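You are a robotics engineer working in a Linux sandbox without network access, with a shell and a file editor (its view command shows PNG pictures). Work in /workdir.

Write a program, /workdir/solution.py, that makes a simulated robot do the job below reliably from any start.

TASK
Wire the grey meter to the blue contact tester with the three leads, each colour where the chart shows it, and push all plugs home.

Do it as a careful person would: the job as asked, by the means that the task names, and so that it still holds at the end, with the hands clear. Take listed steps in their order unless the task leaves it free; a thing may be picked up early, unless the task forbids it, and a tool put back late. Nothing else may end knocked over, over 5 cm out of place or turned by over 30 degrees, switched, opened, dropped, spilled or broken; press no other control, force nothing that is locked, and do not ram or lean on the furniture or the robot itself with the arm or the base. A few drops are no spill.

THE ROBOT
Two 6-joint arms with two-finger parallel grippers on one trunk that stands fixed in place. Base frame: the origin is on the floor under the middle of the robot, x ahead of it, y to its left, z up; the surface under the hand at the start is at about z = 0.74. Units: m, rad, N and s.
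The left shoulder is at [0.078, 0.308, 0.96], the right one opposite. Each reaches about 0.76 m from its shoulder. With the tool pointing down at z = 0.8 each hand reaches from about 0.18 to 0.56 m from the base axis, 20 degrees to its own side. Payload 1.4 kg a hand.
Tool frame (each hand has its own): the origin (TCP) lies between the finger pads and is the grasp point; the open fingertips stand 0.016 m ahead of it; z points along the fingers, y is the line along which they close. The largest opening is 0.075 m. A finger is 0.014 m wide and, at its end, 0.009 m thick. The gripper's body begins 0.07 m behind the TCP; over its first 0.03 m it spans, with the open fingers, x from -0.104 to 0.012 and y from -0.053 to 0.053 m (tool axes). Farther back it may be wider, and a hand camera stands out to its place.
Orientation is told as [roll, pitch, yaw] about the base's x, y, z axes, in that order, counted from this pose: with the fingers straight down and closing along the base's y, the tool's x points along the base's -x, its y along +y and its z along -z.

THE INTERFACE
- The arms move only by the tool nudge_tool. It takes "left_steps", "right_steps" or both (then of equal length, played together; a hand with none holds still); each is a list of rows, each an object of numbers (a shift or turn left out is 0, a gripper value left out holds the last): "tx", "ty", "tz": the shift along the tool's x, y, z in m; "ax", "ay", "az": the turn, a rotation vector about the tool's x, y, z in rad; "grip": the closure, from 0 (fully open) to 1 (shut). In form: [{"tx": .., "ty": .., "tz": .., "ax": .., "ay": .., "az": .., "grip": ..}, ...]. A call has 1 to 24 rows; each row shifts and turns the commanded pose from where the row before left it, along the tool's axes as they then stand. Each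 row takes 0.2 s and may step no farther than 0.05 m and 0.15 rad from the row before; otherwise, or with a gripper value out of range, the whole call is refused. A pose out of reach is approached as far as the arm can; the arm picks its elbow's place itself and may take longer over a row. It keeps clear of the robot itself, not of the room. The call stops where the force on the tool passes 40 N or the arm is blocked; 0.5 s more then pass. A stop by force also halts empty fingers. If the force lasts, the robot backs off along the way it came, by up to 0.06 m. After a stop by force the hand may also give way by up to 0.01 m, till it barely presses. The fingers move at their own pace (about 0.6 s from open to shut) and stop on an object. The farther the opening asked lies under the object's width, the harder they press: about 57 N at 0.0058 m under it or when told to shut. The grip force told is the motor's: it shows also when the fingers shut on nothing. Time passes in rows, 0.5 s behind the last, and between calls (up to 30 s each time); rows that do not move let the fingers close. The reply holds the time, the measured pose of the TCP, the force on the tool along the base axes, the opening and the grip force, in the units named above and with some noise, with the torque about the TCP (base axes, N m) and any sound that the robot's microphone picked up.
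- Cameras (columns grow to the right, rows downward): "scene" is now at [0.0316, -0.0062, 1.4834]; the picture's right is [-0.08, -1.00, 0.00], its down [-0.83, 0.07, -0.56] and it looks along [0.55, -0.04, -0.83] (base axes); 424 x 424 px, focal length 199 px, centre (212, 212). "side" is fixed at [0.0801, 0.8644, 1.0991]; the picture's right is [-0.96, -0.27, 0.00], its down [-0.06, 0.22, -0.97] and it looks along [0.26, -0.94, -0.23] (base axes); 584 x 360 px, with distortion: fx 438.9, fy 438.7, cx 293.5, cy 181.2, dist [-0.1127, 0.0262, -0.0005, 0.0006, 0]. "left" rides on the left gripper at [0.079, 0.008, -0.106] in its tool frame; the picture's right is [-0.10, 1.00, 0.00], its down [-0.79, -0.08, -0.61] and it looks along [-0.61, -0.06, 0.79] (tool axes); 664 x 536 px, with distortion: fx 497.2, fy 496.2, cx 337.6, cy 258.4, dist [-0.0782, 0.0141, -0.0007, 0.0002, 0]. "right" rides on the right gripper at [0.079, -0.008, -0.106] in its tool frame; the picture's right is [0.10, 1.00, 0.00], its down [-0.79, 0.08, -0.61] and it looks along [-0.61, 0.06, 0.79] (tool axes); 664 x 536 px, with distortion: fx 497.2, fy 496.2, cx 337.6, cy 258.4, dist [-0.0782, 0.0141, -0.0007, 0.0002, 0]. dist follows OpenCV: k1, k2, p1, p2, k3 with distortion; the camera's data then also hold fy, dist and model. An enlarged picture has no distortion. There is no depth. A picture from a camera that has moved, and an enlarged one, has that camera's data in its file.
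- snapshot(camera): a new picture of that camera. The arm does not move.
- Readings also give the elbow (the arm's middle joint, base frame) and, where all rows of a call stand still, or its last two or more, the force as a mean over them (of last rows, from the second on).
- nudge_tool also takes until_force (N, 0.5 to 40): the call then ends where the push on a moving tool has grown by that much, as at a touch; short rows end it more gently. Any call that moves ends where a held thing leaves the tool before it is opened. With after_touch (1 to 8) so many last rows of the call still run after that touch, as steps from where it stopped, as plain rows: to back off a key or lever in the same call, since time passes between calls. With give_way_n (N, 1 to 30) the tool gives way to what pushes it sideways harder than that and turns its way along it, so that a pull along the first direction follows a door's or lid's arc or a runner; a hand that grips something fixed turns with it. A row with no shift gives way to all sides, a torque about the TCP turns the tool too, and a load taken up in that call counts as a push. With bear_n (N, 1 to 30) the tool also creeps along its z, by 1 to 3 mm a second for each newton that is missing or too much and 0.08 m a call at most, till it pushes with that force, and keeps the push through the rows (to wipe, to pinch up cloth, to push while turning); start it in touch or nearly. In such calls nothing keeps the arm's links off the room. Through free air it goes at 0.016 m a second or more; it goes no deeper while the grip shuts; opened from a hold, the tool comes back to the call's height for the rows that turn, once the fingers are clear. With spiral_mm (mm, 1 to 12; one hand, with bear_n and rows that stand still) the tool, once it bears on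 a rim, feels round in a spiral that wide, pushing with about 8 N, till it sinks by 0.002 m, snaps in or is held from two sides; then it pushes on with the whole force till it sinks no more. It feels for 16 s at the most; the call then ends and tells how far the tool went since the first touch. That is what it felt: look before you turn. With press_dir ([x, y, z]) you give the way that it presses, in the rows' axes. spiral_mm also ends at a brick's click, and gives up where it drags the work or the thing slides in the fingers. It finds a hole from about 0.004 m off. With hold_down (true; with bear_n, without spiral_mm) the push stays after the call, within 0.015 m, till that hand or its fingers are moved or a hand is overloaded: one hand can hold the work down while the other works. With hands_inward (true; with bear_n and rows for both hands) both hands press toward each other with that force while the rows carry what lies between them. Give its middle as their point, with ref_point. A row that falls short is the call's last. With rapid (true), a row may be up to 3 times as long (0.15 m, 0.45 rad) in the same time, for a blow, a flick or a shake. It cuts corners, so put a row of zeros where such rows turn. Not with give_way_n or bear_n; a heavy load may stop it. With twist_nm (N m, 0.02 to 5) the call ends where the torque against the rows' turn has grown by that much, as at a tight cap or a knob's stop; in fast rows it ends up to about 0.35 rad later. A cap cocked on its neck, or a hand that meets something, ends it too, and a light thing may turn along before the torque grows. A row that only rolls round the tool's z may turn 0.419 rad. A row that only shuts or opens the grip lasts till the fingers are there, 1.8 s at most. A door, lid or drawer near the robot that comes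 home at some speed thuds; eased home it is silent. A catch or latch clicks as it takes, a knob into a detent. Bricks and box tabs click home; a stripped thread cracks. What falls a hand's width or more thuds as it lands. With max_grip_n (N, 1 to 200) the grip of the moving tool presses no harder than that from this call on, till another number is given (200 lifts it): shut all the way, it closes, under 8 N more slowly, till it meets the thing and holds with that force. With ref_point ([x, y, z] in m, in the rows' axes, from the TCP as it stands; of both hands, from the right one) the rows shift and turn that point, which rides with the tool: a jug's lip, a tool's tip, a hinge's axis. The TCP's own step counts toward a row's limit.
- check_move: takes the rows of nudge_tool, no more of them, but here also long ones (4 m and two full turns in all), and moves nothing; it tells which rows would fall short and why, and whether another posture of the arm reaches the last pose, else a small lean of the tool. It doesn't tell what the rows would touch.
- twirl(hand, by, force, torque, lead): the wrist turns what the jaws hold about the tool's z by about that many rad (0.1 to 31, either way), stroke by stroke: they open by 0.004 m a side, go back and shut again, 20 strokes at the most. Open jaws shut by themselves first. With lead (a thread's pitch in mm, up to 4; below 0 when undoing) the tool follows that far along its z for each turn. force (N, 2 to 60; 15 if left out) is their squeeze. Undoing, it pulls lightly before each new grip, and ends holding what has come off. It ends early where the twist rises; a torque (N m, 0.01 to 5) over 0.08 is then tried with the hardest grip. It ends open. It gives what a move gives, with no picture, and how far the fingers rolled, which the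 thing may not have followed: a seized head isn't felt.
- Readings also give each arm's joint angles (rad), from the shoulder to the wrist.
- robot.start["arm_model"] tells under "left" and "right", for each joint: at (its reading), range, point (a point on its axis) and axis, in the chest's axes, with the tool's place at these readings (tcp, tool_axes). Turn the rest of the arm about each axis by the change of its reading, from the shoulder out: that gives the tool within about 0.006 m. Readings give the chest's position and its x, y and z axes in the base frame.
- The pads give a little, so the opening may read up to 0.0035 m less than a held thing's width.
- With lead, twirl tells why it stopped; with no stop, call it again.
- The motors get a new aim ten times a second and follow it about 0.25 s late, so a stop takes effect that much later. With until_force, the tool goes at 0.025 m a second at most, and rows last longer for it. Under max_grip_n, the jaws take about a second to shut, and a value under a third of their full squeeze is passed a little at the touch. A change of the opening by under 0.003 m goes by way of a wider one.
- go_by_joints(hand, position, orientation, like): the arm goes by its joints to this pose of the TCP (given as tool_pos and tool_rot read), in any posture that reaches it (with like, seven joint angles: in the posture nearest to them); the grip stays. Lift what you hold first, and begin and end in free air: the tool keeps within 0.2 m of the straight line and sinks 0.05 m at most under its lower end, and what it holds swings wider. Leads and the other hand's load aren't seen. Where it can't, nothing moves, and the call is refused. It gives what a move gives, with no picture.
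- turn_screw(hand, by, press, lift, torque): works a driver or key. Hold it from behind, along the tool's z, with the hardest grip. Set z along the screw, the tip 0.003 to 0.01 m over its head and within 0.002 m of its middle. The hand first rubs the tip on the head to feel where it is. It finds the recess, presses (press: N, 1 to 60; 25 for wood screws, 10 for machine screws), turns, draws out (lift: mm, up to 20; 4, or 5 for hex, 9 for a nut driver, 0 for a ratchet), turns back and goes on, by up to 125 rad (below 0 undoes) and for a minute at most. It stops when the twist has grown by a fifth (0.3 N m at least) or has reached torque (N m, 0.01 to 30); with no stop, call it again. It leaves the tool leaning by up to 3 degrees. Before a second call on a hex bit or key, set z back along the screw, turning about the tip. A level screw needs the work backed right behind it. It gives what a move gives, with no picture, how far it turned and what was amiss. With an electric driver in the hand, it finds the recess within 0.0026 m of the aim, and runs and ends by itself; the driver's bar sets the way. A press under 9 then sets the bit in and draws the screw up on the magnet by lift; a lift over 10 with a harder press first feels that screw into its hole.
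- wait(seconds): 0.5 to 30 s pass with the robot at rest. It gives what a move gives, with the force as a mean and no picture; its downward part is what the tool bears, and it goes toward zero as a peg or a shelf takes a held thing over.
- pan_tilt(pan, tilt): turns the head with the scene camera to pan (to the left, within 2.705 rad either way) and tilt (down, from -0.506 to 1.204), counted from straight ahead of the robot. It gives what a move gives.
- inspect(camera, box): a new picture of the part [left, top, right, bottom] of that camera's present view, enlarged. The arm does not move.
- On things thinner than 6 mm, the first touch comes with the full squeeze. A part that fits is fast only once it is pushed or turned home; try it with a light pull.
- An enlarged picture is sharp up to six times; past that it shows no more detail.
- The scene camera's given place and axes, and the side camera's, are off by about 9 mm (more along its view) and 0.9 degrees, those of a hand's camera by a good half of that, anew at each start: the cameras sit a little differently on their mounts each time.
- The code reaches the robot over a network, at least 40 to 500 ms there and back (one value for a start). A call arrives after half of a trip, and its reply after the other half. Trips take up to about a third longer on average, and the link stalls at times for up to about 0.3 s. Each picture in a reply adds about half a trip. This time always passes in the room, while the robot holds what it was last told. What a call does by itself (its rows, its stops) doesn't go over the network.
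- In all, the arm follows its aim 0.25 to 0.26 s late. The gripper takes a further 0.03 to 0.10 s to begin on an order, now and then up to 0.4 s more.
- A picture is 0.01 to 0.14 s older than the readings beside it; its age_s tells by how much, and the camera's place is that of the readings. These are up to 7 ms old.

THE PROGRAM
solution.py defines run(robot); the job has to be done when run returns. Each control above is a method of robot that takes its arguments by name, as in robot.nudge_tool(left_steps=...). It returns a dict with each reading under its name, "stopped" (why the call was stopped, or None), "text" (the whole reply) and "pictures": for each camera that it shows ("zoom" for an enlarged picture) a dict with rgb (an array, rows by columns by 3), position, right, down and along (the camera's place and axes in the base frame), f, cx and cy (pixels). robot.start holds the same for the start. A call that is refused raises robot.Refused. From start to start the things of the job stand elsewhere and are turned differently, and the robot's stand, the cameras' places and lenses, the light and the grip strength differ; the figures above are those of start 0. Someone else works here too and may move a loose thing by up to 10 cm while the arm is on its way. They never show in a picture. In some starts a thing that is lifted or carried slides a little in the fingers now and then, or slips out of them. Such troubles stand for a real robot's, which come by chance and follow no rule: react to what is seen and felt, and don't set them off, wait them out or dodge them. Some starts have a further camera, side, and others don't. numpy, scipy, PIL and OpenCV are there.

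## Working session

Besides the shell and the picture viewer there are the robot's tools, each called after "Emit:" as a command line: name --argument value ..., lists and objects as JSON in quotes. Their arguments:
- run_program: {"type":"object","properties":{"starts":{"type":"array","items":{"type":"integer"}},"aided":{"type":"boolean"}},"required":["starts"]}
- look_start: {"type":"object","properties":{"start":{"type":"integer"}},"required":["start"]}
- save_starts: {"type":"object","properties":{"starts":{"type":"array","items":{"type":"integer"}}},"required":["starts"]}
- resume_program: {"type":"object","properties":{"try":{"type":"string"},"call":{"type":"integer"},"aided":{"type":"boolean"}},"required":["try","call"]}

Start 0 reads:
t: 0.0
left_tool_pos: [0.2904, 0.4167, 1.0142]
left_tool_rot: [0.009, 0.0, 0.002]
left_ft_force: [0.3, 0.8, 0.6]
left_wrist_torque: [-0.01, 0.01, 0.01]
left_opening: 0.0751
left_gripper_force: 0.0
left_joint angles: [-0.4, 0.103, 0.0, 1.581, 1.454, 1.578, -0.398]
left_elbow: [0.1071, 0.3195, 1.2219]
right_tool_pos: [0.3188, -0.2327, 1.0171]
right_tool_rot: [0.003, -0.002, 0.002]
right_ft_force: [-0.2, 0.3, -0.2]
right_wrist_torque: [0.01, 0.0, 0.03]
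right_opening: 0.075
right_gripper_force: 0.1
right_joint angles: [0.218, 0.154, 0.0, 1.511, 1.475, 1.567, 0.216]
right_elbow: [0.1213, -0.2864, 1.2214]
chest position: [0.0001, -0.0, 0.96]
chest axes: [[1.0, -0.0004, 0.0], [0.0004, 1.0, 0.0], [0.0, 0.0, 1.0]]
head pan, tilt: [-0.08, 0.983]
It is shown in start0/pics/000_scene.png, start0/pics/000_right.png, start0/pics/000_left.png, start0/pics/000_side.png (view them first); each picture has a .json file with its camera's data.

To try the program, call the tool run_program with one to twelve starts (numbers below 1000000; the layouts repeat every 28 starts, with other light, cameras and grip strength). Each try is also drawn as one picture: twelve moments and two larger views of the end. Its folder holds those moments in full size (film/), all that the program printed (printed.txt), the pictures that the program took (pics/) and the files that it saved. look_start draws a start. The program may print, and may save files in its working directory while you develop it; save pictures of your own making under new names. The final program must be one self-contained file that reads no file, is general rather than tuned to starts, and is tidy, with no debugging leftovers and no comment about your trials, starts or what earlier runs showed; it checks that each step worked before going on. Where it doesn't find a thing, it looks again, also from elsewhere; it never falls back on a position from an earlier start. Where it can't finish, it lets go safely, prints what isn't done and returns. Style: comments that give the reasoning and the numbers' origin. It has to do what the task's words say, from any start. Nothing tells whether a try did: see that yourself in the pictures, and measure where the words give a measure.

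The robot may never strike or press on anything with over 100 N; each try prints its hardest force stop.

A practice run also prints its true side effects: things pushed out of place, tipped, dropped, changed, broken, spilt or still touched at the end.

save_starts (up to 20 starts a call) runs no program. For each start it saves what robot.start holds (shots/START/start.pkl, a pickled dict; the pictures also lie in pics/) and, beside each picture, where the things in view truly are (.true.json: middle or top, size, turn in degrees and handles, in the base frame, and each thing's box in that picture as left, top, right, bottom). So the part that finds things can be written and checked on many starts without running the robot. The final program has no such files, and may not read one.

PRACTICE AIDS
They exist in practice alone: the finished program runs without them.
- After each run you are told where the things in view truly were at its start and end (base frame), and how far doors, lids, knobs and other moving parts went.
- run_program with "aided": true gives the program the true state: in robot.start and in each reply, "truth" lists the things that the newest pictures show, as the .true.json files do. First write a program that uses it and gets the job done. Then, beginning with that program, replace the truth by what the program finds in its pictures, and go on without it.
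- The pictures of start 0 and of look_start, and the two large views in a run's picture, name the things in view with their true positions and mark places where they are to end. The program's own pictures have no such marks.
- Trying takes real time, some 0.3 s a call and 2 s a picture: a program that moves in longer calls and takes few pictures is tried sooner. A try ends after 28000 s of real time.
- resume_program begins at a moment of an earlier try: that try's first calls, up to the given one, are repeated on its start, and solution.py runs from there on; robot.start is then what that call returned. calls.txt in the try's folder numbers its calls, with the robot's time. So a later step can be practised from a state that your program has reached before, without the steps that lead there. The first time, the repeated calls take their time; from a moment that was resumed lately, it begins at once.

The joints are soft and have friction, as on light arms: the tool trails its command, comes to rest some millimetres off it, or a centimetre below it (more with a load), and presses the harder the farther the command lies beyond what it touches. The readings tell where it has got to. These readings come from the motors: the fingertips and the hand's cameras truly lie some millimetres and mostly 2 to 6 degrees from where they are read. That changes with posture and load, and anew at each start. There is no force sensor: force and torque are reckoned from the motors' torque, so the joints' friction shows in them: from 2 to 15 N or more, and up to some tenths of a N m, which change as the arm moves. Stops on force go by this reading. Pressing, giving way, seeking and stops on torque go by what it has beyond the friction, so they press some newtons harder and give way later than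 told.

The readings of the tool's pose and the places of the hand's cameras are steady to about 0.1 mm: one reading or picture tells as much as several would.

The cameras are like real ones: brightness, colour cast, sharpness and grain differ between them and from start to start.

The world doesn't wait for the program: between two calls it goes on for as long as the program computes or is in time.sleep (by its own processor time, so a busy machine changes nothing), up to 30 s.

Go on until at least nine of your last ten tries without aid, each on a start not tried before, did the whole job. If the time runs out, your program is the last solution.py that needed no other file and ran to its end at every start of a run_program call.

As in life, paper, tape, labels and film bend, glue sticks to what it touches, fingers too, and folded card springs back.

```bash
cd /workdir; ls -laR . | head -50; for f in start0/pics/*.json; do echo $f; cat $f; echo; done; nproc; free -g; python3 -c "import cv2, scipy, numpy; print(cv2.__version__, scipy.__version__, numpy.__version__)"
```

```text
.:
total 16
drwxr-xr-x  4 agent agent 4096 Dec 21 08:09 .
drwxr-xr-x 22 root  root  4096 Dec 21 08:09 ..
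drwxr-xr-x  2 agent agent 4096 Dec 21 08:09 pics
drwxr-xr-x  3 agent agent 4096 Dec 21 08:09 start0

./pics:
total 8
drwxr-xr-x 2 agent agent 4096 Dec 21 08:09 .
drwxr-xr-x 4 agent agent 4096 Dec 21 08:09 ..

./start0:
total 12
drwxr-xr-x 3 agent agent 4096 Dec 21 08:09 .
drwxr-xr-x 4 agent agent 4096 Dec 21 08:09 ..
drwxr-xr-x 2 agent agent 4096 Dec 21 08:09 pics

./start0/pics:
total 1268
drwxr-xr-x 2 agent agent   4096 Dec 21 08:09 .
drwxr-xr-x 3 agent agent   4096 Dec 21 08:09 ..
-rw-r--r-- 1 agent agent    277 Jan  1  1970 000_left.json
-rw-r--r-- 1 agent agent 373978 Jan  1  1970 000_left.png
-rw-r--r-- 1 agent agent    278 Jan  1  1970 000_right.json
-rw-r--r-- 1 agent agent 399354 Jan  1  1970 000_right.png
-rw-r--r-- 1 agent agent    199 Jan  1  1970 000_scene.json
-rw-r--r-- 1 agent agent 233754 Jan  1  1970 000_scene.png
-rw-r--r-- 1 agent agent    278 Jan  1  1970 000_side.json
-rw-r--r-- 1 agent agent 254009 Jan  1  1970 000_side.png
start0/pics/000_left.json
{"position": [0.2115, 0.4242, 1.1211], "right": [0.0978, 0.9952, 0.0084], "down": [0.7878, -0.0825, 0.6104], "along": [0.6081, -0.0532, -0.792], "f": 497.2, "cx": 337.6, "cy": 258.4, "fy": 496.2, "dist": [-0.0782, 0.0141, -0.0007, 0.0002, 0], "model": "radial", "age_s": 0.029}
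start0/pics/000_right.json
{"position": [0.2387, -0.2404, 1.1241], "right": [-0.0973, 0.9952, 0.0039], "down": [0.7866, 0.0744, 0.6129], "along": [0.6097, 0.0627, -0.7902], "f": 497.2, "cx": 337.6, "cy": 258.4, "fy": 496.2, "dist": [-0.0782, 0.0141, -0.0007, 0.0002, 0], "model": "radial", "age_s": 0.044}
start0/pics/000_scene.json
{"position": [0.0316, -0.0062, 1.4834], "right": [-0.0801, -0.9968, 0.0], "down": [-0.829, 0.0666, -0.5553], "along": [0.5535, -0.0445, -0.8316], "f": 198.6, "cx": 212.0, "cy": 212.0, "age_s": 0.044}
start0/pics/000_side.json
{"position": [0.0801, 0.8644, 1.0991], "right": [-0.9631, -0.2692, 0.0], "down": [-0.0624, 0.2231, -0.9728], "along": [0.2619, -0.9369, -0.2317], "f": 438.9, "cx": 293.5, "cy": 181.2, "fy": 438.7, "dist": [-0.1127, 0.0262, -0.0005, 0.0006, 0], "model": "radial", "age_s": 0.049}
2
               total        used        free      shared  buff/cache   available
Mem:               3           0           3           0           0           3
Swap:              0           0           0
4.12.0 1.16.1 2.3.5
```

View /workdir/start0/pics/000_scene.png

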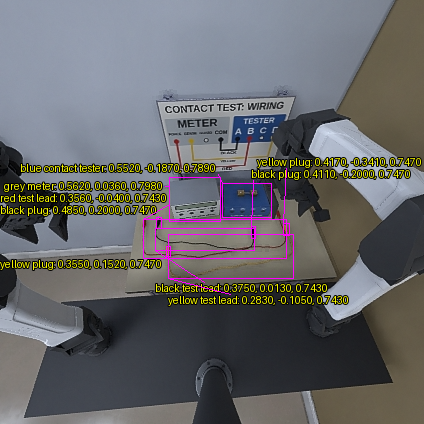

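View /workdir/start0/pics/000_right.png

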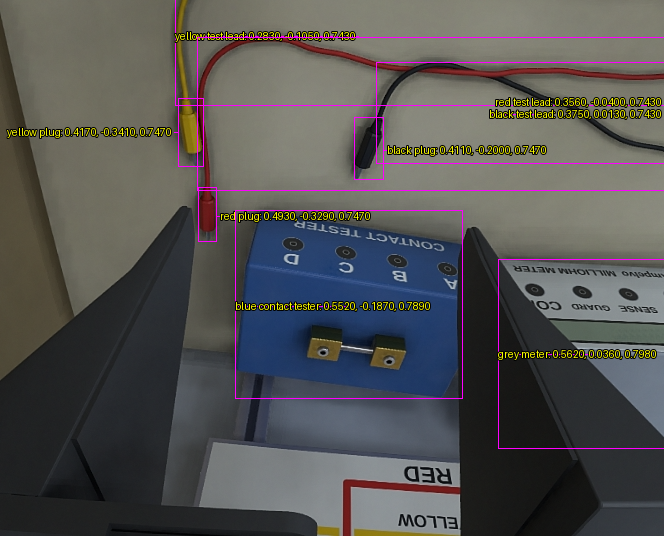

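View /workdir/start0/pics/000_left.png

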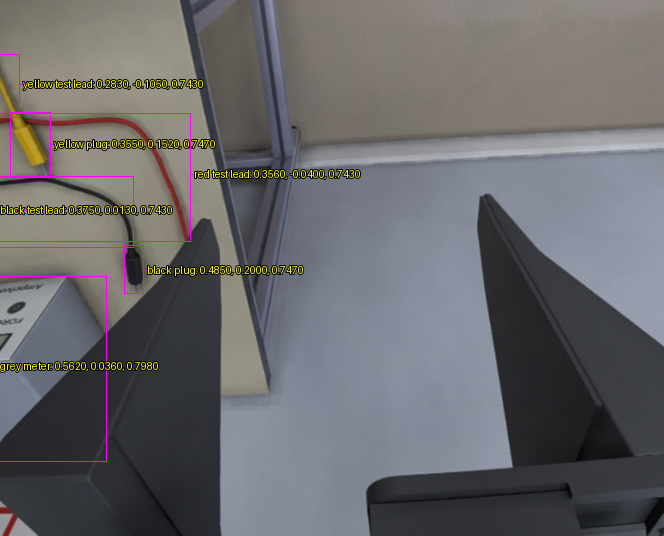

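View /workdir/start0/pics/000_side.png

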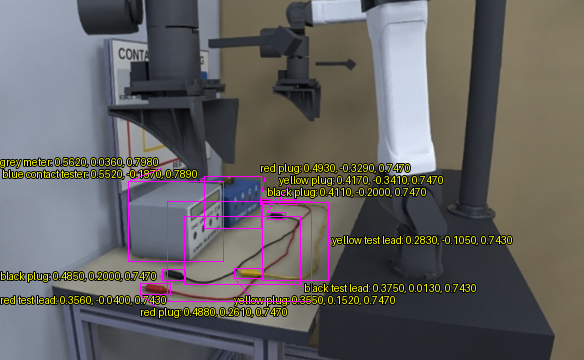

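Emit:
save_starts --starts '[0,1,2,3,4,5,6,7,8,9,10,11,12,13]'

```text
shots/0: start.pkl, pics/000_scene.true.json, pics/000_right.true.json, pics/000_left.true.json, pics/000_side.true.json
shots/1: start.pkl, pics/000_scene.true.json, pics/000_right.true.json, pics/000_left.true.json, pics/000_side.true.json
shots/2: start.pkl, pics/000_scene.true.json, pics/000_right.true.json, pics/000_left.true.json, pics/000_side.true.json
shots/3: start.pkl, pics/000_scene.true.json, pics/000_right.true.json, pics/000_left.true.json, pics/000_side.true.json
shots/4: start.pkl, pics/000_scene.true.json, pics/000_right.true.json, pics/000_left.true.json, pics/000_side.true.json
shots/5: start.pkl, pics/000_scene.true.json, pics/000_right.true.json, pics/000_left.true.json, pics/000_side.true.json
shots/6: start.pkl, pics/000_scene.true.json, pics/000_right.true.json, pics/000_left.true.json, pics/000_side.true.json
shots/7: start.pkl, pics/000_scene.true.json, pics/000_right.true.json, pics/000_left.true.json, pics/000_side.true.json
shots/8: start.pkl, pics/000_scene.true.json, pics/000_right.true.json, pics/000_left.true.json, pics/000_side.true.json
shots/9: start.pkl, pics/000_scene.true.json, pics/000_right.true.json, pics/000_left.true.json, pics/000_side.true.json
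shots/10: start.pkl, pics/000_scene.true.json, pics/000_right.true.json, pics/000_left.true.json, pics/000_side.true.json
shots/11: start.pkl, pics/000_scene.true.json, pics/000_right.true.json, pics/000_left.true.json, pics/000_side.true.json
shots/12: start.pkl, pics/000_scene.true.json, pics/000_right.true.json, pics/000_left.true.json, pics/000_side.true.json
shots/13: start.pkl, pics/000_scene.true.json, pics/000_right.true.json, pics/000_left.true.json, pics/000_side.true.json
```

Emit:
save_starts --starts '[14,15,16,17,18,19,20,21,22,23,24,25,26,27]'

```text
shots/14: start.pkl, pics/000_scene.true.json, pics/000_right.true.json, pics/000_left.true.json, pics/000_side.true.json
shots/15: start.pkl, pics/000_scene.true.json, pics/000_right.true.json, pics/000_left.true.json, pics/000_side.true.json
shots/16: start.pkl, pics/000_scene.true.json, pics/000_right.true.json, pics/000_left.true.json, pics/000_side.true.json
shots/17: start.pkl, pics/000_scene.true.json, pics/000_right.true.json, pics/000_left.true.json, pics/000_side.true.json
shots/18: start.pkl, pics/000_scene.true.json, pics/000_right.true.json, pics/000_left.true.json, pics/000_side.true.json
shots/19: start.pkl, pics/000_scene.true.json, pics/000_right.true.json, pics/000_left.true.json, pics/000_side.true.json
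shots/20: start.pkl, pics/000_scene.true.json, pics/000_right.true.json, pics/000_left.true.json, pics/000_side.true.json
shots/21: start.pkl, pics/000_scene.true.json, pics/000_right.true.json, pics/000_left.true.json, pics/000_side.true.json
shots/22: start.pkl, pics/000_scene.true.json, pics/000_right.true.json, pics/000_left.true.json, pics/000_side.true.json
shots/23: start.pkl, pics/000_scene.true.json, pics/000_right.true.json, pics/000_left.true.json, pics/000_side.true.json
shots/24: start.pkl, pics/000_scene.true.json, pics/000_right.true.json, pics/000_left.true.json, pics/000_side.true.json
shots/25: start.pkl, pics/000_scene.true.json, pics/000_right.true.json, pics/000_left.true.json, pics/000_side.true.json
shots/26: start.pkl, pics/000_scene.true.json, pics/000_right.true.json, pics/000_left.true.json, pics/000_side.true.json
shots/27: start.pkl, pics/000_scene.true.json, pics/000_right.true.json, pics/000_left.true.json, pics/000_side.true.json
```

```bash
cd /workdir; ls shots/0 shots/0/pics; cat shots/0/pics/000_scene.true.json; echo; cat shots/0/pics/000_right.true.json; python3 -c "
import pickle
d=pickle.load(open('shots/0/start.pkl','rb'))
for k,v in d.items():
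    if k=='pictures':
        for c,p in v.items(): print(c,{a:(b if a!='rgb' else b.shape) for a,b in p.items()})
    else: print(k,':',v)
"
```

```text
shots/0:
pics
start.pkl

shots/0/pics:
000_left.json
000_left.png
000_left.true.json
000_right.json
000_right.png
000_right.true.json
000_scene.json
000_scene.png
000_scene.true.json
000_side.json
000_side.png
000_side.true.json
{"time_s": 0.0, "things": [{"name": "black test lead", "centre": [0.375, 0.013, 0.743], "corners": [[0.385, -0.196, 0.749], [0.46, 0.205, 0.747], [0.418, 0.203, 0.742], [0.346, -0.18, 0.747]], "top_z": 0.749, "box": [155, 228, 254, 250]}, {"name": "black plug", "centre": [0.485, 0.2, 0.747], "size": [0.013, 0.013, 0.056], "yaw": -101.0, "tilt": 90, "foot_top_z": [0.74, 0.753], "box": [156, 217, 161, 228]}, {"name": "black plug", "centre": [0.411, -0.2, 0.747], "size": [0.013, 0.013, 0.056], "yaw": -99.0, "tilt": 87, "foot_top_z": [0.739, 0.756], "box": [251, 226, 255, 238]}, {"name": "yellow test lead", "centre": [0.283, -0.105, 0.743], "corners": [[0.313, -0.34, 0.742], [0.391, -0.344, 0.747], [0.329, 0.15, 0.748], [0.252, 0.13, 0.742]], "top_z": 0.748, "box": [168, 234, 293, 278]}, {"name": "yellow plug", "centre": [0.355, 0.152, 0.747], "size": [0.013, 0.013, 0.056], "yaw": -86.0, "tilt": 89, "foot_top_z": [0.74, 0.754], "box": [166, 246, 170, 256]}, {"name": "yellow plug", "centre": [0.417, -0.341, 0.747], "size": [0.013, 0.013, 0.056], "yaw": -83.0, "tilt": 90, "foot_top_z": [0.74, 0.753], "box": [283, 223, 289, 235]}, {"name": "red test lead", "centre": [0.356, -0.04, 0.743], "corners": [[0.352, -0.318, 0.742], [0.467, -0.329, 0.747], [0.462, 0.26, 0.747], [0.349, 0.244, 0.742]], "top_z": 0.747, "box": [143, 219, 286, 258]}, {"name": "red plug", "centre": [0.488, 0.261, 0.747], "size": [0.013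, 0.013, 0.056], "yaw": -88.0, "tilt": 90, "foot_top_z": [0.74, 0.753]}, {"name": "red plug", "centre": [0.493, -0.329, 0.747], "size": [0.013, 0.013, 0.056], "yaw": -90.0, "tilt": 90, "foot_top_z": [0.74, 0.753]}, {"name": "blue contact tester", "centre": [0.552, -0.187, 0.789], "size": [0.2, 0.13, 0.098], "yaw": -93.0, "tilt": 0, "foot_top_z": [0.74, 0.838], "box": [222, 183, 271, 217]}, {"name": "grey meter", "centre": [0.562, 0.036, 0.798], "size": [0.2, 0.13, 0.117], "yaw": -85.0, "tilt": 0, "foot_top_z": [0.74, 0.857], "box": [169, 177, 220, 221]}]}
{"time_s": 0.0, "things": [{"name": "black test lead", "centre": [0.375, 0.013, 0.743], "corners": [[0.385, -0.196, 0.749], [0.46, 0.205, 0.747], [0.418, 0.203, 0.742], [0.346, -0.18, 0.747]], "top_z": 0.749, "box": [376, 62, 690, 163]}, {"name": "black plug", "centre": [0.485, 0.2, 0.747], "size": [0.013, 0.013, 0.056], "yaw": -101.0, "tilt": 90, "foot_top_z": [0.74, 0.753]}, {"name": "black plug", "centre": [0.411, -0.2, 0.747], "size": [0.013, 0.013, 0.056], "yaw": -99.0, "tilt": 87, "foot_top_z": [0.739, 0.756], "box": [354, 117, 383, 179]}, {"name": "yellow test lead", "centre": [0.283, -0.105, 0.743], "corners": [[0.313, -0.34, 0.742], [0.391, -0.344, 0.747], [0.329, 0.15, 0.748], [0.252, 0.13, 0.742]], "top_z": 0.748, "box": [175, -28, 689, 105]}, {"name": "yellow plug", "centre": [0.355, 0.152, 0.747], "size": [0.013, 0.013, 0.056], "yaw": -86.0, "tilt": 89, "foot_top_z": [0.74, 0.754]}, {"name": "yellow plug", "centre": [0.417, -0.341, 0.747], "size": [0.013, 0.013, 0.056], "yaw": -83.0, "tilt": 90, "foot_top_z": [0.74, 0.753], "box": [178, 98, 203, 166]}, {"name": "red test lead", "centre": [0.356, -0.04, 0.743], "corners": [[0.352, -0.318, 0.742], [0.467, -0.329, 0.747], [0.462, 0.26, 0.747], [0.349, 0.244, 0.742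]], "top_z": 0.747, "box": [197, 37, 691, 190]}, {"name": "red plug", "centre": [0.488, 0.261, 0.747], "size": [0.013, 0.013, 0.056], "yaw": -88.0, "tilt": 90, "foot_top_z": [0.74, 0.753]}, {"name": "red plug", "centre": [0.493, -0.329, 0.747], "size": [0.013, 0.013, 0.056], "yaw": -90.0, "tilt": 90, "foot_top_z": [0.74, 0.753], "box": [198, 187, 216, 241]}, {"name": "blue contact tester", "centre": [0.552, -0.187, 0.789], "size": [0.2, 0.13, 0.098], "yaw": -93.0, "tilt": 0, "foot_top_z": [0.74, 0.838], "box": [235, 210, 462, 398]}, {"name": "grey meter", "centre": [0.562, 0.036, 0.798], "size": [0.2, 0.13, 0.117], "yaw": -85.0, "tilt": 0, "foot_top_z": [0.74, 0.857], "box": [498, 259, 691, 448]}]}stopped : None
text : t: 0.0
left_tool_pos: [0.2904, 0.4167, 1.0142]
left_tool_rot: [0.009, 0.0, 0.002]
left_ft_force: [0.3, 0.8, 0.6]
left_wrist_torque: [-0.01, 0.01, 0.01]
left_opening: 0.0751
left_gripper_force: 0.0
left_joint angles: [-0.4, 0.103, 0.0, 1.581, 1.454, 1.578, -0.398]
left_elbow: [0.1071, 0.3195, 1.2219]
right_tool_pos: [0.3188, -0.2327, 1.0171]
right_tool_rot: [0.003, -0.002, 0.002]
right_ft_force: [-0.2, 0.3, -0.2]
right_wrist_torque: [0.01, 0.0, 0.03]
right_opening: 0.075
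right_gripper_force: 0.1
right_joint angles: [0.218, 0.154, 0.0, 1.511, 1.475, 1.567, 0.216]
right_elbow: [0.1213, -0.2864, 1.2214]
chest position: [0.0001, -0.0, 0.96]
chest axes: [[1.0, -0.0004, 0.0], [0.0004, 1.0, 0.0], [0.0, 0.0, 1.0]]
head pan, tilt: [-0.08, 0.983]
t : 0.0
left_tool_pos : [0.2904, 0.4167, 1.0142]
left_tool_rot : [0.009, 0.0, 0.002]
left_ft_force : [0.3, 0.8, 0.6]
left_wrist_torque : [-0.01, 0.01, 0.01]
left_opening : 0.0751
left_gripper_force : 0.0
left_joint angles : [-0.4, 0.103, 0.0, 1.581, 1.454, 1.578, -0.398]
left_elbow : [0.1071, 0.3195, 1.2219]
right_tool_pos : [0.3188, -0.2327, 1.0171]
right_tool_rot : [0.003, -0.002, 0.002]
right_ft_force : [-0.2, 0.3, -0.2]
right_wrist_torque : [0.01, 0.0, 0.03]
right_opening : 0.075
right_gripper_force : 0.1
right_joint angles : [0.218, 0.154, 0.0, 1.511, 1.475, 1.567, 0.216]
right_elbow : [0.1213, -0.2864, 1.2214]
chest position : [0.0001, -0.0, 0.96]
chest axes : [[1.0, -0.0004, 0.0], [0.0004, 1.0, 0.0], [0.0, 0.0, 1.0]]
head pan, tilt : [-0.08, 0.983]
scene {'position': array([ 0.0316, -0.0062,  1.4834]), 'right': array([-0.0801, -0.9968,  0.    ]), 'down': array([-0.829 ,  0.0666, -0.5553]), 'along': array([ 0.5535, -0.0445, -0.8316]), 'f': 198.6, 'cx': 212.0, 'cy': 212.0, 'age_s': 0.044, 'rgb': (424, 424, 3)}
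right {'position': array([ 0.2387, -0.2404,  1.1241]), 'right': array([-0.0973,  0.9952,  0.0039]), 'down': array([0.7866, 0.0744, 0.6129]), 'along': array([ 0.6097,  0.0627, -0.7902]), 'f': 497.2, 'cx': 337.6, 'cy': 258.4, 'fy': 496.2, 'dist': array([-0.0782,  0.0141, -0.0007,  0.0002,  0.    ]), 'model': 'radial', 'age_s': 0.044, 'rgb': (536, 664, 3)}
left {'position': array([0.2115, 0.4242, 1.1211]), 'right': array([0.0978, 0.9952, 0.0084]), 'down': array([ 0.7878, -0.0825,  0.6104]), 'along': array([ 0.6081, -0.0532, -0.792 ]), 'f': 497.2, 'cx': 337.6, 'cy': 258.4, 'fy': 496.2, 'dist': array([-0.0782,  0.0141, -0.0007,  0.0002,  0.    ]), 'model': 'radial', 'age_s': 0.029, 'rgb': (536, 664, 3)}
side {'position': array([0.0801, 0.8644, 1.0991]), 'right': array([-0.9631, -0.2692,  0.    ]), 'down': array([-0.0624,  0.2231, -0.9728]), 'along': array([ 0.2619, -0.9369, -0.2317]), 'f': 438.9, 'cx': 293.5, 'cy': 181.2, 'fy': 438.7, 'dist': array([-0.1127,  0.0262, -0.0005,  0.0006,  0.    ]), 'model': 'radial', 'age_s': 0.049, 'rgb': (360, 584, 3)}
arm_model : {'left': {'at': [-0.39898, 0.10367, 0.0, 1.58057, 1.45473, 1.57848, -0.39741], 'range': [[-2.58309, 3.01942], [-1.53589, 2.05949], [0.0, 0.0], [0.03491, 3.05433], [-1.53589, 1.53589], [0.03491, 3.10669], [-2.05949, 2.05949]], 'point': [[0.06, 0.3, -0.0409], [0.0784, 0.3077, 0.0], [0.0784, 0.3077, 0.0], [0.1036, 0.3184, 0.2626], [0.3342, 0.4156, 0.2945], [0.3708, 0.431, 0.2206], [0.3344, 0.4159, 0.1852]], 'axis': [[0.0, 0.0, -1.0], [-0.3884, 0.9215, 0.0], [0.0, 0.0, 0.0], [-0.3884, 0.9215, 0.0], [-0.3884, 0.9215, 0.0], [0.9215, 0.3884, 0.0027], [0.0005, -0.0082, 1.0]], 'slides': [False, False, False, False, False, False, False], 'tcp': [0.2903, 0.417, 0.0542], 'tool_axes': [[-1.0, -0.0015, 0.0005], [-0.0015, 1.0, 0.0082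], [-0.0005, 0.0082, -1.0]]}, 'right': {'at': [0.21747, 0.15324, 0.0, 1.51198, 1.4748, 1.56765, 0.2159], 'range': [[-2.58309, 3.01942], [-1.53589, 2.05949], [0.0, 0.0], [0.03491, 3.05433], [-1.53589, 1.53589], [0.03491, 3.10669], [-2.05949, 2.05949]], 'point': [[0.06, -0.3, -0.0409], [0.0795, -0.2957, 0.0], [0.0795, -0.2957, 0.0], [0.1189, -0.287, 0.2609], [0.3626, -0.2331, 0.2976], [0.4013, -0.2246, 0.2236], [0.3627, -0.233, 0.1883]], 'axis': [[0.0, 0.0, 1.0], [-0.2158, 0.9764, 0.0], [0.0, 0.0, 0.0], [-0.2158, 0.9764, 0.0], [-0.2158, 0.9764, 0.0], [-0.9764, -0.2158, -0.0017], [0.001, 0.0035, -1.0]], 'slides': [False, False, False, False, False, False, False], 'tcp': [0.3189, -0.2326, 0.0572], 'tool_axes': [[-1.0, -0.0015, -0.001], [-0.0015, 1.0, 0.0035], [0.001, 0.0035, -1.0]]}}
```

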